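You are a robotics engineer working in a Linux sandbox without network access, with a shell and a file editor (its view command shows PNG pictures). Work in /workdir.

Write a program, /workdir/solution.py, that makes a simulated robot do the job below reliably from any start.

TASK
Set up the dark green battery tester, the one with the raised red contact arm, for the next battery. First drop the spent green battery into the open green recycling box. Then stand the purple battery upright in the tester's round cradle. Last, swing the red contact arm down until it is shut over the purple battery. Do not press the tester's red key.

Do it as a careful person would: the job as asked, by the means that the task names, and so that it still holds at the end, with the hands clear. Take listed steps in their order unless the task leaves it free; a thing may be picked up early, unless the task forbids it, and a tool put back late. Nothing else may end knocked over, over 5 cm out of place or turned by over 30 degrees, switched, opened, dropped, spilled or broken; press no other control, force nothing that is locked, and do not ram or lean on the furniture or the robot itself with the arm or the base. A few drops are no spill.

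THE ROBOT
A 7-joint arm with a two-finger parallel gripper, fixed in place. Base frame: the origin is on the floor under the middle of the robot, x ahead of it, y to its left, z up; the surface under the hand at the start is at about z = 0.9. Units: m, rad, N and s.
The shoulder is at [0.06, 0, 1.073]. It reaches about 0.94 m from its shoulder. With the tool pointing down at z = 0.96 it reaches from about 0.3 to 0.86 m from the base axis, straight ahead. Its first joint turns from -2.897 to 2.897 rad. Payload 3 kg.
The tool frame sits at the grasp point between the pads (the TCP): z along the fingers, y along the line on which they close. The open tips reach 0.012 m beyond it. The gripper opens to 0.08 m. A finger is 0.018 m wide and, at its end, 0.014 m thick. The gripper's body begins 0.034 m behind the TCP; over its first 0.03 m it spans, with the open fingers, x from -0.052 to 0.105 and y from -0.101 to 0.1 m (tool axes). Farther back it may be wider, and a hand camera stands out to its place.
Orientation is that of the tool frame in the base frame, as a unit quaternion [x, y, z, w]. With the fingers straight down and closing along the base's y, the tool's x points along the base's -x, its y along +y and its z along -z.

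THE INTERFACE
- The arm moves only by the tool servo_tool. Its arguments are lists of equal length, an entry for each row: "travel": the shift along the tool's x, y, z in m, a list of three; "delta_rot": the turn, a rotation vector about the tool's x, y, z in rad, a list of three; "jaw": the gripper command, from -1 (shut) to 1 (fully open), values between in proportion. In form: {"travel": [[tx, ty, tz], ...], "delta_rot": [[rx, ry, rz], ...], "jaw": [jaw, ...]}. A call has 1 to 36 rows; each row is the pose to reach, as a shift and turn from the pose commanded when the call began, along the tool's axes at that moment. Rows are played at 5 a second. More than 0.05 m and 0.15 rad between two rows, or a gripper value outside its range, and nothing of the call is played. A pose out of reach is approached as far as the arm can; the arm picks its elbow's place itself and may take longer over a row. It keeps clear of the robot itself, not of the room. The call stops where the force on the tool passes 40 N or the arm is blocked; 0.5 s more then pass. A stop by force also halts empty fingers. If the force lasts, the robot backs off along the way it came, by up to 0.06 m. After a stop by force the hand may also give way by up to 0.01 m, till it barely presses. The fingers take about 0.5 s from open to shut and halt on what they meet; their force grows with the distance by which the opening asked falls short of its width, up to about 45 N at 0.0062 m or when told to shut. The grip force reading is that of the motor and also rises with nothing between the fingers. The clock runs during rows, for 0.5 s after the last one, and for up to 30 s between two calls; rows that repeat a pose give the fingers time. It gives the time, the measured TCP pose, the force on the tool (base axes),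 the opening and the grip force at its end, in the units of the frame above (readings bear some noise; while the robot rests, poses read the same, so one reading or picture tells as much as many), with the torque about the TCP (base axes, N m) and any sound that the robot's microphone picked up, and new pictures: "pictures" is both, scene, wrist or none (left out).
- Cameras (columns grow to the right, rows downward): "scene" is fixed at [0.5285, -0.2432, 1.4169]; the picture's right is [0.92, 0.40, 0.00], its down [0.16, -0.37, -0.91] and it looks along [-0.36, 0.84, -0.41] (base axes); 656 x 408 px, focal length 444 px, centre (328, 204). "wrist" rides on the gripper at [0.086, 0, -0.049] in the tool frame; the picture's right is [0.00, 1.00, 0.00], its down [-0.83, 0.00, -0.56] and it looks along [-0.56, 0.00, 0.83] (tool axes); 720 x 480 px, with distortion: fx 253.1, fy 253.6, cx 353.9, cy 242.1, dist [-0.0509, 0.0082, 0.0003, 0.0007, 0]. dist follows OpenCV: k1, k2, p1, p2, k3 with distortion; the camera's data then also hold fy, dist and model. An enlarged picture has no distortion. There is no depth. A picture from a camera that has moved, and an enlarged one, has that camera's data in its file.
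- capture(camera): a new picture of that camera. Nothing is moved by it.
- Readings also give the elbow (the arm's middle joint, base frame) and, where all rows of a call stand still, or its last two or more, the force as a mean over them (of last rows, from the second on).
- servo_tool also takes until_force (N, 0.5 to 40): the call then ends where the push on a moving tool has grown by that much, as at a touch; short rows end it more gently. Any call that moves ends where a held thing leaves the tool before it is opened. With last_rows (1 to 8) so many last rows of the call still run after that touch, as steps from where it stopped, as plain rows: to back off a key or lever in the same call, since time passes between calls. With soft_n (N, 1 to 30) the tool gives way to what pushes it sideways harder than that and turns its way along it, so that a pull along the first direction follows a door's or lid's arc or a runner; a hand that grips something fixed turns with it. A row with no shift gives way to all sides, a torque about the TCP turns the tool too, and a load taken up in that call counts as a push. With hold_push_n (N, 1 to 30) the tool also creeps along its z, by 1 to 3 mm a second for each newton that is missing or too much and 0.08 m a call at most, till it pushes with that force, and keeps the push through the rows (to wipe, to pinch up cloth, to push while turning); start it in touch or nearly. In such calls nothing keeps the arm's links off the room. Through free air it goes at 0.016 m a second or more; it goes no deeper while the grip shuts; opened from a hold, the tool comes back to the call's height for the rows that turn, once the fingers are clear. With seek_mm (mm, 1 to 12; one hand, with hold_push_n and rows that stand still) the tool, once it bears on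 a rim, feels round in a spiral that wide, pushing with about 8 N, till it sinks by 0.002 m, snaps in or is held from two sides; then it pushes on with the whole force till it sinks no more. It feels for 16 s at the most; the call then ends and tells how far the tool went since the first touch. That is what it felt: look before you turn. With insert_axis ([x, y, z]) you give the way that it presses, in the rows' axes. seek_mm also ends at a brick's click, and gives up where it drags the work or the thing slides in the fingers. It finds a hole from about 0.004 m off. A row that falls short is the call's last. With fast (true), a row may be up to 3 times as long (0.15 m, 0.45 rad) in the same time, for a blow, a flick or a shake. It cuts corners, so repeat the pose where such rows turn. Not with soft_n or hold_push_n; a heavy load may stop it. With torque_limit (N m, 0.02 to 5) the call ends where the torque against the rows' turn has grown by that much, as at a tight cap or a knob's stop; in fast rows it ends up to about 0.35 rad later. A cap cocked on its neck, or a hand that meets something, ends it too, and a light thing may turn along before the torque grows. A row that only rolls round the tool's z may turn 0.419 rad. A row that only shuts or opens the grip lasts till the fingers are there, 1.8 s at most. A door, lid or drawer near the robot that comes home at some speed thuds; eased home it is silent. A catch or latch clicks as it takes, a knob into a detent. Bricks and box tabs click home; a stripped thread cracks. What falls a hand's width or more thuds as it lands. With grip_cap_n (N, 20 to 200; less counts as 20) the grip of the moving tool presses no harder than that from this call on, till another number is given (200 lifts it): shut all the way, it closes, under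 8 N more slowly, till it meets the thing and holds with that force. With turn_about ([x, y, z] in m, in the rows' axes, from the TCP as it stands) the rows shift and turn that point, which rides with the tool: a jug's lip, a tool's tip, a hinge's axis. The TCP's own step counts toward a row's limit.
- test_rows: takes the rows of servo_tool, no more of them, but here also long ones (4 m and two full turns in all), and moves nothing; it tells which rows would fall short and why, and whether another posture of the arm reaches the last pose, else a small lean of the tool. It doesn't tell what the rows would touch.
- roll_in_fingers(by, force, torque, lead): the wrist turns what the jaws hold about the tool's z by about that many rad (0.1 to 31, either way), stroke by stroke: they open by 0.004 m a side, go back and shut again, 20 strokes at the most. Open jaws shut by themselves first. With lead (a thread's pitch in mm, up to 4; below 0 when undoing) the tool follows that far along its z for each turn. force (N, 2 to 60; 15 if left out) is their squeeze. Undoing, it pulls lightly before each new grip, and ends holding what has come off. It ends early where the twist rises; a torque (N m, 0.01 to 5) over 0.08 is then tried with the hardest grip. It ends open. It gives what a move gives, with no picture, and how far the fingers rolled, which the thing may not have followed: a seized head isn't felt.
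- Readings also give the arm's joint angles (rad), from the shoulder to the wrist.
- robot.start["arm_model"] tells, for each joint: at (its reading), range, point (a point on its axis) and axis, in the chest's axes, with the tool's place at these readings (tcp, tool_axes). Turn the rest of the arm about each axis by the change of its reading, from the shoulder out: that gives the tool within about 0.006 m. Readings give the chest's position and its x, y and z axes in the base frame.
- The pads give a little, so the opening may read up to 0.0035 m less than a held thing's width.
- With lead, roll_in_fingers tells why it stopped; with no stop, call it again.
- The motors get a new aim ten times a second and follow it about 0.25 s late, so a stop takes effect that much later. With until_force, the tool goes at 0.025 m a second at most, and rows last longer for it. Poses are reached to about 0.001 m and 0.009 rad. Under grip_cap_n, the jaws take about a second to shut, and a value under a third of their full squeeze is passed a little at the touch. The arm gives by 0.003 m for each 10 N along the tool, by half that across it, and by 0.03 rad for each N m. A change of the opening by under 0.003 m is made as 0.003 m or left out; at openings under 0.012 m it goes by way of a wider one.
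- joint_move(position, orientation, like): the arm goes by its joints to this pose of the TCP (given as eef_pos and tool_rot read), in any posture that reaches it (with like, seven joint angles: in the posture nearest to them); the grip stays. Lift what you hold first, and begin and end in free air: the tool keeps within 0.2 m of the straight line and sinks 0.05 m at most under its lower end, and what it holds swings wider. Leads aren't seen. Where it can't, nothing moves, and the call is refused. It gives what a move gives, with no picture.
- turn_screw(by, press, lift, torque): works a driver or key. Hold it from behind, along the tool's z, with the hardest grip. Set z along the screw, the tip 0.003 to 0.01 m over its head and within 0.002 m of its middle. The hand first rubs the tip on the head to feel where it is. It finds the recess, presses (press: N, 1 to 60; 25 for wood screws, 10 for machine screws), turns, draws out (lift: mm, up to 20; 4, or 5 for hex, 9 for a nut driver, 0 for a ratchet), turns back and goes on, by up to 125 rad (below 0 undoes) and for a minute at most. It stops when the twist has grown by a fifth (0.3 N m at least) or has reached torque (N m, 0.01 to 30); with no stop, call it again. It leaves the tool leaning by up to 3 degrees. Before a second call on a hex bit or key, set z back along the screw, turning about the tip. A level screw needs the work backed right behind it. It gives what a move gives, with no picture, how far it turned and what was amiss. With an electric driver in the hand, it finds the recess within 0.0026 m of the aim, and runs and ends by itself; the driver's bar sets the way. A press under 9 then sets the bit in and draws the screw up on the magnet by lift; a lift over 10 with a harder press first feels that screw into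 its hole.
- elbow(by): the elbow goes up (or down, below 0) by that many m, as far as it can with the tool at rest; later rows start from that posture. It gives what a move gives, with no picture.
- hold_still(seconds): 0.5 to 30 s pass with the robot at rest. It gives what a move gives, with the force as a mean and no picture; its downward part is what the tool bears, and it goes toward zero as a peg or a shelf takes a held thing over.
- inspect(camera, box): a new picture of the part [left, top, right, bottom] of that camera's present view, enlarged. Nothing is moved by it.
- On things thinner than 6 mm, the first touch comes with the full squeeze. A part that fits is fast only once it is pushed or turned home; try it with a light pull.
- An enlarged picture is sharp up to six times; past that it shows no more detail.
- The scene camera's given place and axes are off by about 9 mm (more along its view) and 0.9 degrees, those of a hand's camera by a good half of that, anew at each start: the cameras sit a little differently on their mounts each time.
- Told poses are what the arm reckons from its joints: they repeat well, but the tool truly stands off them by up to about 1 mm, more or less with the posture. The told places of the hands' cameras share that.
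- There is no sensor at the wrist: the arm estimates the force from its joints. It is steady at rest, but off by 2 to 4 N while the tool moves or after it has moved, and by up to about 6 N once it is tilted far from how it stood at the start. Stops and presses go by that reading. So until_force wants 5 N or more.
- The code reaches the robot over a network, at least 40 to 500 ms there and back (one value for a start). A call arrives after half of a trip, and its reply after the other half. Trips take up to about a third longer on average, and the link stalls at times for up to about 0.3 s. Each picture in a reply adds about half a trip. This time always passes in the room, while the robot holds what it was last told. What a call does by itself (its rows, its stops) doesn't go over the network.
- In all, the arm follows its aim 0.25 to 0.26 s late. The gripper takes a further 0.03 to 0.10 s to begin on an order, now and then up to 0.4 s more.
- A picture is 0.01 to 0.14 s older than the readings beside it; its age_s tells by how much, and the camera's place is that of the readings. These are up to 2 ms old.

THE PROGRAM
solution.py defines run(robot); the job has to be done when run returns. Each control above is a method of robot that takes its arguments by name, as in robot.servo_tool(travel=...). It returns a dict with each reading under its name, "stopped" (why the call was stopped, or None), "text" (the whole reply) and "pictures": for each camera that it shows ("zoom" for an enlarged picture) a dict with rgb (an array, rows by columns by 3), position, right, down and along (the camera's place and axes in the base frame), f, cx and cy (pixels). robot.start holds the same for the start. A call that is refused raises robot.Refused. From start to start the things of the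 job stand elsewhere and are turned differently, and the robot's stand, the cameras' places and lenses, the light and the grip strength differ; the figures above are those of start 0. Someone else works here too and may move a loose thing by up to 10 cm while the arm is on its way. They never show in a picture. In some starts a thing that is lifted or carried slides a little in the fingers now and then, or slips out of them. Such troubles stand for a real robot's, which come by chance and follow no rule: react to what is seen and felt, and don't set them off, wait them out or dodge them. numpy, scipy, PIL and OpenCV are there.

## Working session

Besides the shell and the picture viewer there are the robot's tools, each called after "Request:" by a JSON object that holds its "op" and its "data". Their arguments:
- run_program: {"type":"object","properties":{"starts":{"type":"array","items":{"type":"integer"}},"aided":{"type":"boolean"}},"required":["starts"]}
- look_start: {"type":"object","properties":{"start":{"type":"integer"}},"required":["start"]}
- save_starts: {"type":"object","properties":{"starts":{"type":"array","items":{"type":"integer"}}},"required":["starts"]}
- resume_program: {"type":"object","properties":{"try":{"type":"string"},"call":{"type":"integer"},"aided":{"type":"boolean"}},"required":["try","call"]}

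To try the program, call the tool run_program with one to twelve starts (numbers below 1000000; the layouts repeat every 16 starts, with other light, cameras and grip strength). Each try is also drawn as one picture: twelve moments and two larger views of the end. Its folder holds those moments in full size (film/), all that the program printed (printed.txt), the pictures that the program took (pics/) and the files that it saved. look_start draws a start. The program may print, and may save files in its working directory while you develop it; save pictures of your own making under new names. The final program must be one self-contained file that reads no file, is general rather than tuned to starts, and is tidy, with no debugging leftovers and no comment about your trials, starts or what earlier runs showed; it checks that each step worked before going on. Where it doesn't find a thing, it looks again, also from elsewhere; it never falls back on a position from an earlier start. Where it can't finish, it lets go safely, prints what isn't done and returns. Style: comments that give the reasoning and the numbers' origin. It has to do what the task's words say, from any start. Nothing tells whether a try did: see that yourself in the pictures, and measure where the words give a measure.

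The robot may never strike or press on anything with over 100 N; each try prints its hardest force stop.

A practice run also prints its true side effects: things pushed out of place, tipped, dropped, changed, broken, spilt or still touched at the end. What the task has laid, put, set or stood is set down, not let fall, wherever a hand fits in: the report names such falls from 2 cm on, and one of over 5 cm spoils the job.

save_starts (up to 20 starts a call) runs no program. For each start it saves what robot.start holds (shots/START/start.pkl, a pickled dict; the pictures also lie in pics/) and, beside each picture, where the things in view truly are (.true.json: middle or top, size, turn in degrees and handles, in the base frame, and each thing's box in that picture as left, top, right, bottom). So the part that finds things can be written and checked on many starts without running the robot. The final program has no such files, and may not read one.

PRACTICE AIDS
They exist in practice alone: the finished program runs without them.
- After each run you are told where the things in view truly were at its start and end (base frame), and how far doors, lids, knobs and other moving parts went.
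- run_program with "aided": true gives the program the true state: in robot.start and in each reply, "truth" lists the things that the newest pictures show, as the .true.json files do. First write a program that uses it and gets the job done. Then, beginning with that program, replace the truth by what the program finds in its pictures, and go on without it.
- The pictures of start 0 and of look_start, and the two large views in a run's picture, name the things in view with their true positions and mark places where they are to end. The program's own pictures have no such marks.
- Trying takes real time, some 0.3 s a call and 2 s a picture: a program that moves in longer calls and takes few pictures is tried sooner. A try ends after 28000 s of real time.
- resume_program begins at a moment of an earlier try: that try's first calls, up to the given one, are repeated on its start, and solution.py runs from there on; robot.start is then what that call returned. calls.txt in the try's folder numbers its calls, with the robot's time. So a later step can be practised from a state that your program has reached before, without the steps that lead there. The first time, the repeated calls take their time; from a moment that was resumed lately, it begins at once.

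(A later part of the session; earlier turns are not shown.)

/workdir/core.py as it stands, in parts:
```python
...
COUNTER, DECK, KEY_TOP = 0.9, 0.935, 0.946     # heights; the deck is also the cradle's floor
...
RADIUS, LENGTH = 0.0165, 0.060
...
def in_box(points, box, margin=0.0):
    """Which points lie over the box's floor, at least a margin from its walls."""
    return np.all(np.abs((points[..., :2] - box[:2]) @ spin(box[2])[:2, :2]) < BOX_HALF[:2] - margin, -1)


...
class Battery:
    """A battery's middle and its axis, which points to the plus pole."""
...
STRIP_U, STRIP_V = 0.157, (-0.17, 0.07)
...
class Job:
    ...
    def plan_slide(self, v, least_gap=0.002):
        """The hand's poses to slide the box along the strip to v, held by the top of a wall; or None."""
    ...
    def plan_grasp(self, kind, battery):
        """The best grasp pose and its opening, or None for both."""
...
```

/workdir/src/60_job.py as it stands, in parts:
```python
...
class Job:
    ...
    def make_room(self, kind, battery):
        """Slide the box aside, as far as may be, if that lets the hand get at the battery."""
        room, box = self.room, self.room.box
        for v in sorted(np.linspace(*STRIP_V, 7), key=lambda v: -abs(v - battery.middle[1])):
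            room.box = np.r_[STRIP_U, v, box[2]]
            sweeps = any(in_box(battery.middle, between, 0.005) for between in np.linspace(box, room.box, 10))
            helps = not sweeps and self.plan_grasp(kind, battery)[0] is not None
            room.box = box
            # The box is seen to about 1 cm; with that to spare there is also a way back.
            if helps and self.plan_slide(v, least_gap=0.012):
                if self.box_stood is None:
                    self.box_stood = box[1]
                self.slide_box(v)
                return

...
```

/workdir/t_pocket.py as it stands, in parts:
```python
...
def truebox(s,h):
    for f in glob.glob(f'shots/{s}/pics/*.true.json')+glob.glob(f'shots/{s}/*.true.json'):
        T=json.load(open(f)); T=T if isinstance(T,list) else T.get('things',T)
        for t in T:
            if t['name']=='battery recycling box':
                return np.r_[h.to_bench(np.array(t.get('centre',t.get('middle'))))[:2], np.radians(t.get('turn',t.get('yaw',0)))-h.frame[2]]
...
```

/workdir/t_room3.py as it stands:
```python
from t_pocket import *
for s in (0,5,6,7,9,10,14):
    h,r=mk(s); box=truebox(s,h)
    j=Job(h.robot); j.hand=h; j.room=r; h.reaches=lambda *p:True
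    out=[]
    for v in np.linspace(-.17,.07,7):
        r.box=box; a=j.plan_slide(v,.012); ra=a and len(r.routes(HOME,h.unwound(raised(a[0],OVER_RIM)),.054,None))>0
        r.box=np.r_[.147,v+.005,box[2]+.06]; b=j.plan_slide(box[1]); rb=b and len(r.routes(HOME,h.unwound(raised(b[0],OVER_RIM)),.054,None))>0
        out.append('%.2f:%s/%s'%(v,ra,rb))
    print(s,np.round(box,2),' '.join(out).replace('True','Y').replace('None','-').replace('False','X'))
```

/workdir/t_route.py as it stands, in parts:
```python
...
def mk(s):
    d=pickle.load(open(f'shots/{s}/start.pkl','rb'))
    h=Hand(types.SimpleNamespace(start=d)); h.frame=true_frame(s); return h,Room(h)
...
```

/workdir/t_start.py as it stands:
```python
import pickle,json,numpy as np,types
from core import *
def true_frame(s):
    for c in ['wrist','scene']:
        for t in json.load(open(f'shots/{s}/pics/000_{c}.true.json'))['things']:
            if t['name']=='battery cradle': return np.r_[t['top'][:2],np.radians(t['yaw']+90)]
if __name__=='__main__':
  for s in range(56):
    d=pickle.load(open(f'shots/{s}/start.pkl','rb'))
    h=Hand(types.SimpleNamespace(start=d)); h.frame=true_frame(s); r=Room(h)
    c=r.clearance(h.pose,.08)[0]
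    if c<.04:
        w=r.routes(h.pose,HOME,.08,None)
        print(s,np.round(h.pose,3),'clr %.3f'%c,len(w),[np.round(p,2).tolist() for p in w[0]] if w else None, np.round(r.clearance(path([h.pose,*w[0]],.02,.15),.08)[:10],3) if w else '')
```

```bash
cd /workdir && cat src/40_hand.py src/50_room.py
```

```text
# ---------------------------------------------------------------- moving the hand

# From the robot's data sheet.
FULLY_OPEN = 0.08
SHOULDER = np.array([0.06, 0.0, 1.073])       # base frame
LENS = np.array([0.086, 0.0, -0.049])         # the hand camera, tool frame
LENS_AXIS = np.array([-0.56, 0.0, 0.83])
MIDDLE_ROLL = -0.785                          # the middle of the last joint's range
MOST_ROWS = 36
# A row may shift by 0.05 m and turn by 0.15 rad; these leave room for the reading's noise.
STEP, TURN = 0.035, 0.11
# The mast on the robot's stand (x and y in the base frame), triangulated from pictures of it.
MAST = np.array([-0.163, 0.178])
# Joint angles that lead from behind the mast to before it, worked out on the arm model:
# sideways off it, upright, turned past its head, and folded down.
ROUND_THE_MAST = [[0.45, -0.7, 1.4, 1.3, 0.75, 1.9, 2.0], [2.0, -0.5, 0.7, 0.9, 0.0, 1.5, 1.6],
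                  [0.9, -0.45, 0.0, 0.8, 0.0, 1.5, 0.9], [0.8, -0.7, 0.0, 2.1, 0.0, 1.65, 0.8]]


def tool_axes(poses):
    """The tool's axes (as columns) at poses (u, v, z, heading, lean).

    The fingers point down and lean towards the heading; the camera trails behind them.
    """
    heading, lean = poses[..., 3], poses[..., 4, None]
    forward = np.stack([np.cos(heading), np.sin(heading), 0 * heading], -1)
    left, along = np.cross(UP, forward), forward * np.sin(lean) - UP * np.cos(lean)
    return np.stack([np.cross(left, along), left, along], -1)


def backed(pose, distance):
    """The pose drawn back along the fingers."""
    return np.r_[pose[:3] - distance * tool_axes(pose)[:, 2], pose[3:]]


def raised(pose, rise):
    return pose + np.r_[0, 0, rise, 0, 0]


def path(poses, step, turn):
    """Poses at most step (m) and turn (rad) apart, from the first one (left out) through the others."""
    rows = []
    for a, b in zip(poses, poses[1:]):
        count = max(np.linalg.norm(b[:3] - a[:3]) / step, np.linalg.norm(b[3:] - a[3:]) / turn, 1)
        rows.extend(np.linspace(a, b, int(np.ceil(count - 1e-6)) + 1)[1:])
    return np.array(rows)


class Hand:
    """The tool and its camera, in the bench frame (the base frame until the tester is found)."""

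    def __init__(self, robot):
        self.robot, self.state = robot, robot.start
        self.frame, self.mount = np.zeros(3), np.zeros(6)
        self.aim, self.opening = self.reading(), FULLY_OPEN

    def reading(self):
        return np.array(self.state["eef_pos"]), Rotation.from_quat(self.state["tool_rot"])

    def to_bench(self, point):
        return spin(-self.frame[2]) @ (point - np.r_[self.frame[:2], 0])

    @property
    def shoulder(self):
        return self.to_bench(SHOULDER)

    def unwound(self, pose, roll=MIDDLE_ROLL):
        """The same pose, its heading taken by whole turns nearest to a reading of the last joint.

        That joint reads the direction from the shoulder to the hand less the heading. Straight
        moves between such headings never run across its stop.
        """
        away = pose[:3] - self.shoulder
        middle = np.arctan2(away[1], away[0]) - roll
        return np.r_[pose[:3], middle + wrapped(pose[3] - middle), pose[4]]

    @property
    def pose(self):
        place, turn = self.reading()
        axes = spin(-self.frame[2]) @ turn.as_matrix()
        heading, lean = np.arctan2(-axes[0, 1], axes[1, 1]), np.arctan2(-axes[2, 0], -axes[2, 2])
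        return self.unwound(np.r_[self.to_bench(place), heading, lean], self.state["joint angles"][6])

    def grips(self, width, widest=None):
        """Whether something of this width, or range of widths, is squeezed; it reads up to 3.5 mm less."""
        return width - 0.005 < self.state["width"] < (widest or width) + 0.003 and self.state["grip_force"] > 8

    def rows(self, poses):
        """The poses as servo_tool wants them: relative to the pose last commanded."""
        place, turn = self.aim
        places = poses[:, :3] @ spin(self.frame[2]).T + np.r_[self.frame[:2], 0]
        turns = Rotation.from_matrix(spin(self.frame[2]) @ tool_axes(poses))
        vectors = (turn.inv() * turns).as_rotvec()
        # Past half a turn a rotation vector flips over; the rows must go on smoothly instead.
        for k in range(1, len(vectors)):
            if np.linalg.norm(vectors[k] - vectors[k - 1]) > np.pi:
                vectors[k] -= 2 * np.pi * unit(vectors[k])
        return dict(travel=turn.inv().apply(places - place).tolist(), delta_rot=vectors.tolist(),
                    jaw=[2 * self.opening / FULLY_OPEN - 1] * len(poses))

    def reaches(self, *poses):
        """Whether the arm can go straight through the poses; nothing moves."""
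        try:
            return "would fall short" not in self.robot.test_rows(
                **self.rows(path([self.pose, *poses], 0.15, 0.5)))["text"]
        except self.robot.Refused:
            return False

    def play(self, rows, **options):
        """One servo_tool call; returns whether it ran to its end."""
        self.state = self.robot.servo_tool(**rows, **options)
        place, turn = self.aim
        place, turn = place + turn.apply(rows["travel"][-1]), turn * Rotation.from_rotvec(rows["delta_rot"][-1])
        at, turned = self.reading()
        arrived = not self.state["stopped"] and np.linalg.norm(at - place) < 0.01
        # A stop moves the commanded pose to about where the tool is. Otherwise it is known, and
        # only pulled a little towards the reading so that no error can build up.
        pull = 0.3 if arrived else 1.0
        self.aim = (place + pull * (at - place),
                    turn * Rotation.from_rotvec(pull * (turn.inv() * turned).as_rotvec()))
        return arrived

    def move(self, *poses, step=STEP, **options):
        """Go straight through the poses; returns whether the tool arrived."""
        rows = path([self.pose, *poses], step, TURN)
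        return all(self.play(self.rows(rows[k:k + MOST_ROWS]), **options) for k in range(0, len(rows), MOST_ROWS))

    def set_jaws(self, opening, **options):
        self.opening = opening
        self.play(dict(travel=[[0, 0, 0]], delta_rot=[[0, 0, 0]], jaw=[2 * opening / FULLY_OPEN - 1]), **options)

    def feel_for_hole(self):
        """Press the load lightly down and lead it round, by up to 4 mm, until it sinks."""
        pose = self.pose
        self.play(self.rows(pose[None]), hold_push_n=8, seek_mm=4, insert_axis=(-UP @ tool_axes(pose)).tolist())

    @property
    def swivelled(self):
        """Whether the third joint has swung the elbow to the side, where it is apt to meet things."""
        return abs(self.state["joint angles"][2]) > 0.8

    def raise_elbow(self):
        """As high as it will go; the tool stays where it is."""
        self.state = self.robot.elbow(by=0.3)

    @property
    def hooked(self):
        """Whether the forearm is caught on the mast, which fits into the hollow behind the wrist."""
        forearm = np.linspace(self.state["elbow"], self.state["eef_pos"])
        return np.linalg.norm(forearm[:, :2] - MAST, axis=1).min() < 0.06

    def take_posture(self, angles):
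        """Go to these joint angles; returns whether nothing stopped the arm."""
        model = self.robot.start["arm_model"]
        place, turn = np.array(model["tcp"]), Rotation.from_matrix(np.transpose(model["tool_axes"]))
        for point, axis, change in reversed([*zip(model["point"], model["axis"], np.subtract(angles, model["at"]))]):
            swing = Rotation.from_rotvec(change * np.array(axis))
            place, turn = point + swing.apply(place - point), swing * turn
        self.state = self.robot.joint_move(position=(place + self.state["chest position"]).tolist(),
                                           orientation=turn.as_quat().tolist(), like=angles)
        self.aim = self.reading()
        return not self.state["stopped"]

    def square_shoulder(self):
        """Let the first joint take over the third's turn. With the upper arm upright the two share
        an axis, so the tool hardly moves; straight moves can't get across this posture."""
        first, second, third, *others = self.state["joint angles"]
        if abs(second) < 0.25:
            self.state = self.robot.joint_move(position=self.state["eef_pos"], orientation=self.state["tool_rot"],
                                               like=[first + third, 0, 0, *others])
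            self.aim = self.reading()

    def picture(self, camera="wrist"):
        return Picture(self.robot.capture(camera=camera)["pictures"][camera])

    def look(self):
        return View(self.picture(), self.frame, self.mount)


# ---------------------------------------------------------------- keeping clear of the room

# What stands round the tester, measured on the workbench and rounded outwards, as keep-out blocks:
# u from and to, v from and to, z from and to, and a radius grown round the block.
FIXTURES = np.array([
    [-0.340, 0.300, -2.000, 2.000, 0.000, 0.900, 0.000],    # counter
    [0.245, 0.500, -2.000, 2.000, 0.000, 2.000, 0.000],     # wall
    [-0.078, 0.078, -0.135, 0.055, 0.000, 0.904, 0.000],    # tester: foot plate
    [-0.058, 0.058, -0.118, 0.038, 0.000, 0.935, 0.000],    # ... case
    [-0.040, -0.016, -0.098, -0.062, 0.000, 0.946, 0.006],  # ... red key, with a berth
    [-0.019, 0.019, -0.019, 0.019, 0.000, 0.950, 0.005],    # ... cradle
    [0.035, 0.053, -0.012, 0.012, 0.000, 1.010, 0.000],     # ... post
    [0.043, 0.062, -0.007, 0.007, 1.000, 1.060, 0.000],     # ... raised arm
    [0.055, 0.072, -0.012, 0.012, 1.060, 1.097, 0.000],     # ... and its paddle
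    [-0.100, -0.100, -0.420, -0.260, 0.930, 0.979, 0.030],  # light bulbs
    [-0.130, -0.070, -0.470, -0.210, 0.000, 0.908, 0.000],  # their rack
    [-0.040, 0.120, -0.440, -0.240, 0.000, 0.906, 0.000],   # yellow tester: foot plate
    [-0.020, 0.100, -0.420, -0.260, 0.000, 0.951, 0.000],   # ... case
    [-0.015, 0.075, -0.410, -0.285, 0.000, 0.976, 0.000],   # ... socket and key
    [-0.266, -0.054, -0.606, -0.514, 0.000, 1.012, 0.000],  # tins
    [-0.270, -0.210, 0.030, 0.350, 0.000, 0.926, 0.000],    # soap bars
    [-0.100, 0.087, 0.175, 0.305, 0.000, 0.908, 0.000],     # soap press: foot plate
    [-0.085, 0.005, 0.185, 0.295, 0.000, 0.945, 0.000],     # ... anvil
    [-0.062, 0.080, 0.212, 0.268, 0.000, 1.140, 0.000],     # ... column and head
    *[[u, u, 0.24, 0.24, z, z, 0.020] for u, z in np.linspace([-0.005, 1.122], [-0.145, 1.305], 10)],  # ... lever
    [0.174, 0.250, -0.190, 0.750, 1.355, 1.380, 0.000],     # rail
    [0.160, 0.250, 0.160, 0.750, 1.230, 1.390, 0.000],      # dusters
    [0.035, 0.250, -2.000, 2.000, 1.470, 2.000, 0.000],     # shelf
    [0.075, 0.250, -0.065, -0.025, 1.398, 1.500, 0.000],    # its bracket
    [-0.200, 0.250, 0.400, 2.000, 0.000, 1.200, 0.000],     # machine on the left
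    [-0.200, 0.250, -2.000, -0.680, 0.000, 1.400, 0.000],   # cabinet on the right
])

# The hand as balls (x, y, z, radius in the tool frame). The spans are the data sheet's; the
# corners of body and camera are bevelled, and the wrist is that of the arm model.
HAND = np.vstack([
    grid([-0.028, -0.009, 0.009, 0.028], np.linspace(-0.101, 0.101, 11), [-0.034], [0]),          # body: face
    grid([-0.052, 0.035], np.linspace(-0.101, 0.101, 11), [-0.045, -0.07, -0.10], [0]),           # ... sides
    grid([-0.008], [-0.101, 0.101], [-0.064, -0.10], [0]),                                        # ... ends
    grid([0.055, 0.075], [-0.025, 0, 0.025], [-0.036], [0]),                                      # camera: lens
    grid([0.105], [-0.025, 0, 0.025], [-0.054, -0.085], [0]),                                     # ... back
    grid([0], [0], [-0.13, -0.18, -0.23], [0.052]),                                               # wrist
    grid([0.035], [-0.035], [-0.135], [0.04]),                                                    # ... its handle
    grid([-0.018, 0.018], [-0.018, 0.018], [-0.27], [0.022]),                                     # ... its top
])
# The distance that is kept from everything where there is a choice: some three times the map's error.
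BERTH = 0.03
# Heights to travel at: over the counter, the tester, the box, the raised arm and the press lever.
LEVELS = (0.97, 1.02, 1.07, 1.10, 1.13, 1.20, 1.35, 1.37)
# Detours lead over the free counter, past either side of the raised arm, and round or over the press lever.
DETOURS = [(-0.13, 0.0), (0.04, -0.055), (0.04, 0.055), (-0.31, 0.34), (-0.085, 0.12)]
# A cost that no clear way reaches.
BLOCKED = 10000
# By the arm model the forearm ends this far behind the TCP, and this far off the tool's axis.
WRIST, WRIST_OFFSET = 0.207, 0.088
# Its outline in pictures, as balls of 58 mm radius: how far back from its end, and how far to its left.
FOREARM = [(0.0, -0.012), (0.0, 0.065), (0.08, 0.06), (0.16, 0.04), (0.24, 0.0)]


def block_distance(points, middles, halves):
    """Signed distances from points to blocks that lie along the axes; one block to a column."""
    gaps = np.abs(points[..., None, :] - middles) - halves
    return np.linalg.norm(np.maximum(gaps, 0), axis=-1) + np.minimum(gaps.max(-1), 0)


def finger_balls(opening):
    """The fingers thicken from 14 mm at the tips to about 26 mm at the body."""
    one = np.array([[0, opening / 2 + 0.007, 0.003, 0.009], [0, opening / 2 + 0.009, -0.010, 0.011],
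                    [0, opening / 2 + 0.013, -0.024, 0.014]])
    return np.vstack([one, one * [1, -1, 1, 1]])


def battery_balls(battery):
    """Three balls that cover a battery to within 5 mm of its rims."""
    return np.array([[*(battery.middle + k * battery.axis), RADIUS + 0.001] for k in (-0.015, 0, 0.015)])


class Room:
    """The fixtures, and the loose things where they were last seen."""

    def __init__(self, hand):
        self.hand, self.box, self.batteries = hand, None, {}

    def balls(self, poses, opening, load):
        """Middles (one row for each pose) and radii of the balls for hand, load and forearm."""
        axes = tool_axes(poses)
        balls = np.vstack([HAND, finger_balls(opening)] + ([battery_balls(load)] if load else []))
        points = poses[:, None, :3] + np.einsum("nij,mj->nmi", axes, balls[:, :3])
        # The forearm ends on the side of the elbow (0.33 m over the shoulder), and bulges to its left.
        along, elbow = axes[:, :, 2], self.hand.shoulder + 0.33 * UP
        wrist = poses[:, :3] - WRIST * along
        left = unit(np.cross(along, elbow - wrist))
        end = wrist + WRIST_OFFSET * np.cross(left, along)
        forearm = [end + back * unit(elbow - end) + aside * left for back, aside in FOREARM]
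        return np.concatenate([points, np.stack(forearm, 1)], 1), np.r_[balls[:, 3], [0.058] * len(forearm)]

    def distance(self, points, batteries=()):
        """From each point to the nearest fixture, the box or one of the batteries; below 0 inside."""
        blocks = np.vstack([FIXTURES] + [battery_balls(battery)[:, [0, 0, 1, 1, 2, 2, 3]] for battery in batteries])
        lows, highs = blocks[:, 0:6:2], blocks[:, 1:6:2]
        # Blocks far from all the points are left out, for speed.
        cloud = points.reshape(-1, 3)
        near = np.all((lows < cloud.max(0) + 0.12) & (highs > cloud.min(0) - 0.12), 1)
        gaps = block_distance(points, (lows + highs)[near] / 2, (highs - lows)[near] / 2) - blocks[near, 6]
        gaps = gaps.min(-1, initial=1.0)
        if self.box is not None:
            local = (points - np.r_[self.box[:2], COUNTER + BOX_HALF[2]]) @ spin(self.box[2])
            gaps = np.minimum(gaps, block_distance(local, np.zeros(3), BOX_HALF)[..., 0])
        return gaps

    def in_sight(self, eye, point):
        """Whether a point lies over the counter between tins and machine, with nothing before it."""
        # The blocks are rounded outwards, hence the slack.
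        return (-0.34 < point[0] < 0.245 and -0.48 < point[1] < 0.4
                and self.distance(np.linspace(point, eye, 60)).min() > -0.008)

    def clearance(self, poses, opening, load=None, ignored=None):
        """The least distance (m) between the room and the hand with its load, for each pose."""
        points, radii = self.balls(np.atleast_2d(poses), opening, load)
        batteries = [battery for kind, battery in self.batteries.items() if kind != ignored]
        return (self.distance(points, batteries) - radii).min(1)

    def strain(self, poses):
        """How awkward each pose is for the arm, as a distance (m) that it would rather be away.

        By the arm model the elbow is folded to its stop with the wrist 0.30 m from the shoulder's
        axis, and the wrist is straight, and flips over, at a lean of 0.55 rad away from it.
        """
        along = tool_axes(poses)[:, :, 2]
        away = (poses[:, :3] - WRIST * along - self.hand.shoulder) * [1, 1, 0]
        forward = np.sum(along * unit(away), 1)
        return np.maximum(0.35 - np.linalg.norm(away, axis=1), 0) + np.maximum(forward - np.sin(0.45), 0)

    def rate(self, way, opening, load, ends):
        """The cost of a way, in steps of 2 cm, and its least clearance away from its ends."""
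        poses = path(way, 0.02, 0.15)
        gaps = self.clearance(poses, opening, load)
        # Nearness to things weighs most. High up the arm may meet the mast of its own stand.
        cost = np.sum(1 + 15 * np.maximum(1 - gaps / BERTH, 0) ** 2 + 100 * self.strain(poses)
                      + 40 * np.maximum(poses[:, 2] - 1.27, 0))
        if load:
            # A load may slip, so it is kept low, and off the key.
            cost += np.sum(10 * (poses[:, 2] - COUNTER) + 15 * (np.linalg.norm(poses[:, :2] - KEY, axis=1) < 0.05))
        # The ends are as they are: from them the clearance need only grow by 3 mm a step.
        steps = 0.003 * np.arange(len(poses))
        excused = gaps > np.minimum(ends[0] + steps, ends[1] + steps[::-1]) - 0.004
        return cost + BLOCKED * np.sum(~excused & (gaps < 0.005)), gaps[~excused].min(initial=1.0)

    def routes(self, start, goal, opening, load):
        """Clear ways from start to goal, best first."""
        ends = self.clearance([start, goal], opening, load)
        if ends[1] < 0:
            return []
        ways = [[start, goal]]
        for height in LEVELS * int(np.linalg.norm(goal - start) > 0.03):
            up, over = raised(start, max(0, height - start[2])), raised(goal, max(0, height - goal[2]))
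            ways.append([start, up, over, goal])
            ways += [[start, up, np.r_[u, v, height, turned[3:]], over, goal]
                     for u, v in DETOURS for turned in (start, goal)]
        rated = sorted(((*self.rate(way, opening, load, ends), way) for way in ways), key=lambda r: r[0])
        # Where even the best is tight, bend the first few by trial and error.
        random = np.random.default_rng(0)
        for cost, gap, way in rated[:3]:
            if rated[0][1] > BERTH / 2 or (rated[0][0] < BLOCKED and cost > 1.3 * rated[0][0]):
                break
            way = np.vstack([start, path(way, 0.1, 1.0)])
            for _ in range(250 * (len(way) > 2)):
                bent, first = way.copy(), random.integers(1, len(way) - 1)
                bent[first:-1][:random.integers(1, 4)] += random.normal(0, [0.015, 0.015, 0.012, 0.15, 0.06])
                rating = self.rate(bent, opening, load, ends)
                if rating[0] < cost:
                    (cost, gap), way = rating, bent
            rated = sorted([*rated, (cost, gap, way)], key=lambda r: r[0])
        return [way[1:] for cost, _, way in rated if cost < BLOCKED]
```

```bash
cd /workdir && cat t_route.py | head -30; cat > t_room4.py <<'EOF'
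from t_pocket import *
s=3032%16
h,r=mk(s); box=truebox(s,h); print(box)
j=Job(h.robot); j.hand=h; j.room=r; h.reaches=lambda *p:True
box=np.r_[.162,.033,box[2]]
b=Battery([.097,.110,COUNTER+RADIUS],[.149,.989,0]); r.batteries['green']=b
for v in np.linspace(-.17,.07,7):
    r.box=np.r_[STRIP_U,v,box[2]]
    sweeps=any(in_box(b.middle,x,.005) for x in np.linspace(box,r.box,10))
    g=j.plan_grasp('green',b)[0] is not None
    r.box=box
    print(round(v,2),'sweeps',sweeps,'grasp',g,[ (m, j.plan_slide(v,m) is not None) for m in (.002,.005,.007,.009,.012)])
EOF
OMP_NUM_THREADS=1 python3 t_room4.py
```

```text
import pickle,types,time
from core import *
from t_start import true_frame
def mk(s):
    d=pickle.load(open(f'shots/{s}/start.pkl','rb'))
    h=Hand(types.SimpleNamespace(start=d)); h.frame=true_frame(s); return h,Room(h)
def show(r,a,b,op,load):
    t=time.time(); w=r.routes(np.array(a),np.array(b),op,load); t=time.time()-t
    print('%.1fs'%t,len(w),'ends',np.round(r.clearance([a,b],op,load),3))
    if w:
        P=path([np.array(a),*w[0]],.02,.15); print(np.round(w[0],2).tolist()); print(np.round(1000*r.clearance(P,op,load)).astype(int).tolist())
if __name__=='__main__':
    h,r=mk(0); r.box=np.array([.146,.005,1.6])
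    ax=tool_axes(np.array([0,0,0,0,.4])); load=Battery(-.03*UP@ax,UP@ax)
    show(r,[0,0,1.02,0,.4],[0.1478,0.0022,1.104,-0.2618,0.25],.033,load)
    h,r=mk(8); r.box=np.array([.1444,.0246,1.698])
    show(r,[0.1708,0.0567,1.075,0.0028,0.2032],[-0.1999,-0.1821,0.9907,0,0.4],.062,None)
    h,r=mk(42); 
    start=h.pose; shifts = 0.06 * unit(grid([0, -1, 1], [0, -1, 1], [0], [0], [0]))
    gaps = [r.clearance(start + part * shifts, FULLY_OPEN) for part in (0.25, 0.5, 0.75, 1.0)]
    k=np.argmax(np.minimum(gaps, BERTH).sum(0)); print(shifts[k],np.round(np.array(gaps)[:,k],3))
    show(r,start+shifts[k],HOME,.08,None)
    h,r=mk(1); r.box=np.array([.155,-.155,1.57])
    show(r,[0,0,1.02,0,.4],[0.155,-.155,1.104,0,0.25],.033,load)
    show(r,HOME,SURVEY[1],.08,None)
[0.14849242 0.02404163 1.69296937]
-0.17 sweeps False grasp True [(0.002, True), (0.005, True), (0.007, True), (0.009, True), (0.012, False)]
-0.13 sweeps False grasp True [(0.002, True), (0.005, True), (0.007, True), (0.009, True), (0.012, False)]
-0.09 sweeps False grasp True [(0.002, True), (0.005, True), (0.007, True), (0.009, True), (0.012, False)]
-0.05 sweeps False grasp True [(0.002, True), (0.005, True), (0.007, True), (0.009, True), (0.012, False)]
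-0.01 sweeps False grasp True [(0.002, True), (0.005, True), (0.007, True), (0.009, True), (0.012, False)]
0.03 sweeps False grasp False [(0.002, True), (0.005, True), (0.007, True), (0.009, True), (0.012, True)]
0.07 sweeps False grasp False [(0.002, True), (0.005, True), (0.007, True), (0.009, True), (0.012, False)]
```

```bash
cd /workdir && sed -i 's/least_gap=0.012/least_gap=0.008/; s/# The box is seen to about 1 cm; with that to spare there is also a way back./# The box is seen to about 6 mm; with that to spare there is also a way back./' src/60_job.py && ./build.sh dev && sed -i 's/plan_slide(v,.012)/plan_slide(v,.008)/' t_room3.py && OMP_NUM_THREADS=1 timeout 550 python3 t_room3.py
```

```text
0 [ 0.14  0.   -1.61] -0.17:Y/Y -0.13:Y/Y -0.09:Y/Y -0.05:Y/Y -0.01:Y/Y 0.03:Y/Y 0.07:-/-
5 [ 0.15 -0.11  1.22] -0.17:Y/Y -0.13:Y/Y -0.09:Y/Y -0.05:Y/Y -0.01:Y/Y 0.03:-/- 0.07:-/-
6 [ 0.15 -0.1  -3.04] -0.17:Y/Y -0.13:Y/Y -0.09:Y/Y -0.05:Y/Y -0.01:Y/Y 0.03:-/- 0.07:-/Y
7 [ 0.14 -0.17  1.05] -0.17:Y/Y -0.13:Y/Y -0.09:Y/Y -0.05:Y/Y -0.01:Y/Y 0.03:Y/Y 0.07:-/-
9 [ 0.15 -0.13 -3.33] -0.17:Y/Y -0.13:Y/Y -0.09:Y/Y -0.05:Y/Y -0.01:Y/Y 0.03:-/- 0.07:-/Y
10 [ 0.15  0.   -1.61] -0.17:Y/Y -0.13:Y/Y -0.09:Y/Y -0.05:Y/Y -0.01:Y/Y 0.03:Y/Y 0.07:-/-
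14 [ 0.14 -0.08 -1.76] -0.17:Y/Y -0.13:Y/Y -0.09:Y/Y -0.05:Y/Y -0.01:Y/Y 0.03:-/- 0.07:-/-
```

Request:
{"op": "resume_program", "data": {"try": "031_start3032", "call": 35, "aided": true}}

```text
start 3032: the program ran to its end; ended at 204 s after 76 calls; force stops 0; side effects: none; picture: runs/058_start3032/film.png
truly, at the start (base frame, m): battery middle [0.267, 0.536, 0.965], turned -135.0 degrees; battery recycling box middle [0.355, 0.658, 0.965], turned 142.0 degrees; battery middle [0.271, 0.278, 0.93], turned -39.0 degrees; battery cradle top [0.267, 0.536, 0.935], turned -45.0 degrees; battery tester contact arm middle [0.307, 0.576, 1.052], turned to 105.0 degrees (shut 0.0, open 105.0); soap press lever middle [0.042, 0.65, 1.217], turned to -0.0 degrees (shut 0.0, open 55.0); battery test key middle [0.304, 0.46, 0.942], slid to -0.0 (shut 0.0, open 0.003); light bulb middle [0.38, 0.281, 0.956], turned -135.0 degrees; soap press ram middle [0.069, 0.677, 1.051], slid to 0.0 (shut 0.0, open 0.037)
truly, at the end (base frame, m): battery middle [0.25, 0.676, 0.917], turned -142.0 degrees; battery recycling box middle [0.385, 0.641, 0.965], turned 135.0 degrees; battery middle [0.271, 0.278, 0.93], turned -39.0 degrees; battery cradle top [0.267, 0.536, 0.935], turned -45.0 degrees; battery tester contact arm middle [0.307, 0.576, 1.052], turned to 105.0 degrees (shut 0.0, open 105.0); soap press punch middle [0.069, 0.677, 1.001], slid to -0.0 (shut 0.0, open 0.01); soap press ram middle [0.069, 0.677, 1.051], slid to 0.0 (shut 0.0, open 0.037); battery test key middle [0.304, 0.46, 0.942], slid to -0.0 (shut 0.0, open 0.003); soap press lever middle [0.042, 0.65, 1.217], turned to -0.0 degrees (shut 0.0, open 55.0); duster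 middle [0.207, 0.867, 1.309], its own corners [[0.125, 0.938, 1.238], [0.271, 0.789, 1.242], [0.284, 0.801, 1.24], [0.139, 0.95, 1.242]], 13% lying open; light bulb middle [0.38, 0.281, 0.956], turned -135.0 degrees
truly, parts that move: battery tester contact arm turns from 0 (shut) to 105 (open) degrees: 105 at the start, 105 to 105 on the way, 105 at the end; soap press lever turns from 0 (shut) to 55 (open) degrees: -0 at the start, -0 to -0 on the way, -0 at the end; battery test key slides from 0 (shut) to 3 (open) mm: -0 at the start, -0 to -0 on the way, -0 at the end; soap press ram slides from 0 (shut) to 37 (open) mm: 0 at the start, 0 to 0 on the way, 0 at the end; soap press punch slides from 0 (shut) to 10 (open) mm: -0 at the start, -0 to -0 on the way, -0 at the end; bulb test key slides from 0 (shut) to 3 (open) mm: -0 at the start, -0 to -0 on the way, -0 at the end
Stopped: the green battery can't be taken from where it is.
Stopped: the box could not be slid back.
Not done: drop the green battery into the box; stand the purple battery in the cradle; shut the contact arm; tidy up.
```

```bash
cd /workdir && cat runs/058_start3032/log.txt | cut -c1-220 | head -120; cat runs/058_start3032/calls.txt | sed -n 30,80p | cut -c1-200
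```

```text
>find_tester
  >glimpse_tester
    =spot_tester ([0.6935 0.1943 1.904], 0.5548) (0.0s)
    =spot_tester ([0.2596 0.5319 0.865], 0.8499) (0.0s)
  =glimpse_tester [0.2596 0.5319 0.865] (0.1s)
  >edge_away
    #1 servo r6 t 56.3 [0.0207 0.0462 1.225 -0.3362 0.4388] F [0.1 -1.2 -1] w 0.0799 g 0.1 q [1.2 -0.1 0.1 1.8 -0.4 1.1 0.9]  
  >travel [-0.15 -0.08 1.22 0 0]
    #3 servo r7 t 59.8 [-0.15 -0.0793 1.22 -0.0003 0.0017] F [1.2 -1.1 -1.4] w 0.0799 g 0.1 q [1.3 -0.5 -0.1 2.2 -0.1 1.5 0.3]  
  =travel True (0.7s)
  #4 PIC 0 wrist ery[0.1132 0.0986 0.917] t90; box[0.1725 0.0152 0.965] t0; ery[-0.1859 -0.1733 0.93] t0; cr[0.0079 -0.0029]; arm 105.0
  =spot_tester ([0.2646 0.5427 0.7546], 0.9977) (0.0s)
  >travel [-0.15 -0.08 1.22 0 0]
    #6 servo r2 t 63 [-0.1497 -0.08 1.22 -0.0029 -0.0019] F [0.4 -0.1 -1.5] w 0.0799 g 0.1 q [1.3 -0.5 -0.1 2.2 -0 1.4 0.5]  
  =travel True (0.6s)
  #7 PIC 1 wrist ery[0.0906 0.106 0.917] t90; box[0.1588 0.0296 0.965] t0; ery[-0.1766 -0.1972 0.93] t0; cr[-0.0028 -0.0065]; arm 105.0
  =spot_box ([0.169 0.0385 1.512], 0.9084) (0.2s)
  =calibrate ([0.2594 0.5387 0.7784], [-0 -0.0029 0.0044 0.0067 -0.0002 -0.0001], 0.1792) (0.0s)
  =spot_battery (B([-0.175 -0.1911 0.93] ax [0 0 1]), 0.789) (0.1s)
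  >travel [-0.05 -0.09 1.13 0.7 0]
    #9 servo r7 t 67.5 [-0.0496 -0.0903 1.131 0.7033 -0.003] F [0.4 0.1 0] w 0.0799 g 0.1 q [1.4 -0.2 -0.2 2.1 -0 1.2 -0.3]  
  =travel True (0.7s)
  #10 PIC 2 wrist ery[0.0997 0.103 0.917] t90; box[0.166 0.025 0.965] t0; ery[-0.1747 -0.1938 0.93] t0; cr[0.0036 -0.0073]; arm 105.0
  =spot_box ([0.1505 0.0327 2.289], 0.6224) (0.3s)
  =calibrate ([0.2637 0.5367 0.7811], [-0.003 -0.0011 0.005 0.0071 -0.0034 0.0003], 0.1797) (0.0s)
  =spot_battery (None, 0) (0.0s)
  >travel [-0.05 0 1.13 -0.7 0]
    #12 servo r13 t 73.2 [-0.0497 -0.0007 1.13 -0.7051 -0.0002] F [-0.2 -1.8 -0.6] w 0.0799 g 0.1 q [1.3 -0.1 -0 2 -0 1.2 1.2]  
  =travel True (0.6s)
  #13 PIC 3 wrist ery[0.0983 0.1072 0.917] t90; box[0.1644 0.029 0.965] t0; ery[-0.1769 -0.1889 0.93] t0; cr[0.0019 -0.0028]; arm 105.0
  =spot_box ([0.1806 0.0318 -0.2025], 0.6796) (0.1s)
  =calibrate ([0.2669 0.5359 0.7766], [-0.0066 -0.0051 0.0049 -0.0051 -0.0017 0.0014], 0.2413) (0.0s)
  =spot_battery (B([-0.1743 -0.1844 0.93] ax [0 0 1]), 0.8881) (0.1s)
  >travel [-0.07 -0.03 1.08 0 0.35]
    #15 servo r8 t 77.8 [-0.0702 -0.029 1.08 0.0028 0.3505] F [-0.1 -0.4 -0.3] w 0.0799 g 0 q [1.4 -0.3 -0.1 2.5 -0.3 0.7 0.7]  
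  =travel True (0.6s)
  #16 PIC 4 wrist ery[0.096 0.1104 0.917] t90; box[0.1625 0.0325 0.965] t0; ery[-0.1778 -0.1869 0.93] t0; cr[0.0001 -0.0001]; arm 105.0
  =spot_box ([0.1654 0.0282 1.571], 0.8336) (0.3s)
  =calibrate ([0.2672 0.5361 0.7753], [-0.0068 -0.0056 0.0035 -0.0063 -0.0015 0.0022], 0.2735) (0.0s)
  =spot_battery (None, 0) (0.0s)
  >travel [-0.0214 0 1.026 0 0.4]
    #18 servo r3 t 81.9 [-0.0208 0 1.026 0.0012 0.4001] F [-0.9 -1.9 -0.8] w 0.0799 g 0 q [1.3 -0 -0.1 2.4 -0.4 0.5 0.8]  
  =travel True (1.0s)
  #19 PIC 5 wrist ery[0.0956 0.1106 0.917] t90; box[0.1621 0.0328 0.965] t0; ery[-0.1779 -0.187 0.93] t0; cr[-0.0002 0]; arm 105.0
  =calibrate ([0.2672 0.5359 0.7776], [-0.0064 -0.0053 0.002 -0.0054 -0.0028 -0.0008], 0.3052) (0.0s)
  =spot_battery (None, 0) (0.0s)
>discard_green
  >find green
    >sight green
      #20 PIC 6 wrist ery[0.096 0.1105 0.917] t90; box[0.1623 0.0326 0.965] t0; ery[-0.1782 -0.1865 0.93] t0; cr[-0.0001 0.0002]; arm 105.0
      =seated_score 0 (0.0s)
      =spot_battery (B([0.1006 0.1118 0.9165] ax [0.1 0.995 0]), 0.6629) (0.1s)
    =sight B([0.1006 0.1118 0.9165] ax [0.1 0.995 0]) (0.2s)
  =find B([0.1006 0.1118 0.9165] ax [0.1 0.995 0]) (0.2s)
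  >pick green B([0.1006 0.1118 0.9165] ax [0.1 0.995 0])
    >grip green B([0.1006 0.1118 0.9165] ax [0.1 0.995 0])
      >plan_grasp green B([0.1006 0.1118 0.9165] ax [0.1 0.995 0])
      =plan_grasp (None, None) (0.6s)
      >make_room green B([0.1006 0.1118 0.9165] ax [0.1 0.995 0])
        >plan_grasp green B([0.1006 0.1118 0.9165] ax [0.1 0.995 0])
        =plan_grasp ([0.1022 0.1277 0.9195 1.471 0], 0.054) (0.1s)
        >plan_slide -0.17
        >plan_grasp green B([0.1006 0.1118 0.9165] ax [0.1 0.995 0])
        =plan_grasp ([0.1022 0.1277 0.9195 1.471 0], 0.054) (0.1s)
        >plan_slide -0.13
        >plan_grasp green B([0.1006 0.1118 0.9165] ax [0.1 0.995 0])
        =plan_grasp ([0.1022 0.1277 0.9195 1.471 0], 0.054) (0.1s)
        >plan_slide -0.09
        >plan_grasp green B([0.1006 0.1118 0.9165] ax [0.1 0.995 0])
        =plan_grasp ([0.1022 0.1277 0.9195 1.471 0], 0.054) (0.1s)
        >plan_slide -0.05
        >plan_grasp green B([0.1006 0.1118 0.9165] ax [0.1 0.995 0])
        =plan_grasp ([0.1022 0.1277 0.9195 -1.671 0], 0.054) (0.1s)
        >plan_slide -0.01
        =plan_slide ([0.1654 0.0932 1.026 0 0.15], [0.157 0.0932 1.026 0 0.15], [0.157 0.055 1.026 0 0.15]) (0.7s)
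        >slide_box -0.01
          >plan_slide -0.01
          =plan_slide ([0.1654 0.0932 1.026 0 0.15], [0.157 0.0932 1.026 0 0.15], [0.157 0.055 1.026 0 0.15]) (0.7s)
          #28 servo r1 t 93 [-0.0209 -0.0001 1.026 -0.0011 0.4001] F [-0.7 -1.7 -0.7] w 0.0538 g 0 q [1.3 -0.1 -0.1 2.4 -0.4 0.5 0.8]  
          >travel [0.1654 0.0932 1.062 0 0.15]
            #30 servo r12 t 99.6 [0.1654 0.093 1.062 -0.0017 0.1514] F [-0.9 -0.9 -1.5] w 0.0538 g 0 q [1.3 0.6 -0.1 1.2 0 1.2 0.4]  
          =travel True (2.6s)
          #31 servo r4 t 102 [0.1658 0.0928 1.026 0.0002 0.1513] F [-0.4 -1 0] w 0.0538 g 0.1 q [1.3 0.7 -0.1 1.3 0 1.1 0.4]  
          #32 servo r1 t 105.7 [0.1658 0.093 1.026 -0.0017 0.1488] F [-0.3 -2 0.3] w 0.004 g 18.8 q [1.3 0.7 -0.1 1.3 0 1.1 0.4]  
          #33 servo r5 t 108.5 [0.1569 0.0549 1.026 0.0001 0.1487] F [-0 0.1 -0.9] w 0.004 g 18.8 q [1.3 0.6 -0.1 1.4 0 1 0.4]  
          #34 servo r1 t 110 [0.1567 0.0551 1.026 -0.0022 0.1528] F [-0.6 0.7 0.4] w 0.0535 g 0 q [1.3 0.6 -0.1 1.4 0 1 0.4]  
          #35 servo r2 t 111.4 [0.157 0.0548 1.062 -0.0022 0.1528] F [-0.1 -0.1 -2.9] w 0.0535 g 0.1 q [1.3 0.5 -0.1 1.4 0 1.1 0.4]  
          >travel [-0.15 -0.08 1.22 0 0]
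            #37 servo r17 t 118.8 [-0.1503 -0.0801 1.221 0.002 -0.0003] F [-0.6 -0.4 -1.4] w 0.0535 g 0.1 q [1.5 -0.5 -0.2 2.2 -0.1 1.5 0.5]  
          =travel True (2.5s)
          #38 PIC 7 wrist ery[0.0861 0.1119 0.917] t90; box[0.1577 -0.0078 0.965] t0; ery[-0.1782 -0.1865 0.93] t0; cr[-0.0001 0.0002]; arm 105.0
          =spot_box ([0.1582 -0.0107 1.601], 0.845) (0.1s)
        =slide_box True (6.0s)
    =grip False (10.2s)
  =pick False (10.2s)
  >let_go
  >find green
    >sight green
      #39 PIC 8 wrist ery[0.0861 0.1119 0.917] t90; box[0.1577 -0.0078 0.965] t0; ery[-0.1782 -0.1865 0.93] t0; cr[-0.0001 0.0002]; arm 105.0
      =spot_box ([0.1604 -0.0099 1.571], 0.8377) (0.1s)
      =seated_score 0 (0.0s)
      =spot_battery (B([0.0872 0.1111 0.9165] ax [0.191 0.982 0]), 0.7705) (0.2s)
    =sight B([0.0872 0.1111 0.9165] ax [0.191 0.982 0]) (0.3s)
  =find B([0.0872 0.1111 0.9165] ax [0.191 0.982 0]) (0.3s)
  >pick green B([0.0872 0.1111 0.9165] ax [0.191 0.982 0])
    >grip green B([0.0872 0.1111 0.9165] ax [0.191 0.982 0])
      >plan_grasp green B([0.0872 0.1111 0.9165] ax [0.191 0.982 0])
      =plan_grasp ([0.0902 0.1268 0.9195 -1.763 0], 0.054) (0.1s)
      #41 servo r1 t 122.4 [-0.15 -0.0799 1.221 0.002 -0.0018] F [-0.5 -0.2 -1.5] w 0.0535 g 0 q [1.5 -0.5 -0.2 2.2 -0.1 1.5 0.5]  
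      >travel [0.0902 0.1268 0.9745 -1.763 0]
        #43 servo r27 t 133.2 [0.0903 0.1263 0.9741 -1.768 0.0053] F [0.3 -1.6 -0.1] w 0.0535 g 0.1 q [1.9 0.8 -0.9 1.4 0.6 1.2 2]  
      =travel True (3.9s)
      >sight green
        #44 PIC 9 wrist ery[0.0861 0.1119 0.917] t90; box[0.1577 -0.0078 0.965] t0; ery[-0.1782 -0.1865 0.93] t0; cr[-0.0001 0.0002]; arm 105.0
        =seated_score 0 (0.0s)
        =spot_battery (B([0.0848 0.1123 0.9165] ax [0.126 0.992 0]), 0.9367) (0.1s)
      =sight B([0.0848 0.1123 0.9165] ax [0.126 0.992 0]) (0.1s)
      #45 servo r6 t 136.1 [0.0946 0.1252 0.965 -1.77 -0.0174] F [-2 -1.1 -0.5] w 0.0535 g 0.2 q [1.9 0.8 -0.9 1.4 0.7 1.2 2] STOP stopped in row 4: the arm was blocked (forearm on something outside);  the forearm leant 
      #46 servo r1 t 137.3 [0.0863 0.1291 0.9734 -1.763 0.0037] F [-0.8 -0.6 -2] w 0.0535 g 0 q [1.9 0.8 -0.9 1.4 0.6 1.2 2]  the forearm leant on something, up to 8 N hardest press of base, trunk or arm so far: 44 N sto
    =grip False (4.1s)
30 42.8 s test_rows
31 46.6 s servo_tool
32 48.0 s servo_tool
33 49.3 s servo_tool
34 50.9 s servo_tool
35 52.7 s servo_tool
36 53.1 s capture
37 53.8 s capture
38 56.3 s servo_tool
39 57.5 s test_rows
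40 59.8 s servo_tool
41 60.3 s capture
42 61.6 s test_rows
43 63.0 s servo_tool
44 63.4 s capture
45 65.1 s test_rows
46 67.5 s servo_tool
47 68.0 s capture
48 69.6 s test_rows
49 73.2 s servo_tool
50 73.6 s capture
51 75.2 s test_rows
52 77.8 s servo_tool
53 78.3 s capture
54 80.3 s test_rows
55 81.9 s servo_tool
56 82.3 s capture
57 83.1 s capture
58 84.7 s test_rows
59 85.8 s test_rows
60 86.9 s test_rows
61 88.1 s test_rows
62 89.3 s test_rows
63 90.5 s test_rows
64 91.6 s test_rows
65 93.0 s servo_tool
66 96.1 s test_rows
67 99.6 s servo_tool
68 102.0 s servo_tool
69 105.7 s servo_tool
70 108.5 s servo_tool
71 110.0 s servo_tool
72 111.4 s servo_tool
73 114.3 s test_rows
74 118.8 s servo_tool
75 119.3 s capture
76 120.1 s capture
77 121.2 s test_rows
78 122.4 s servo_tool
79 126.7 s test_rows
80 133.2 s servo_tool
```

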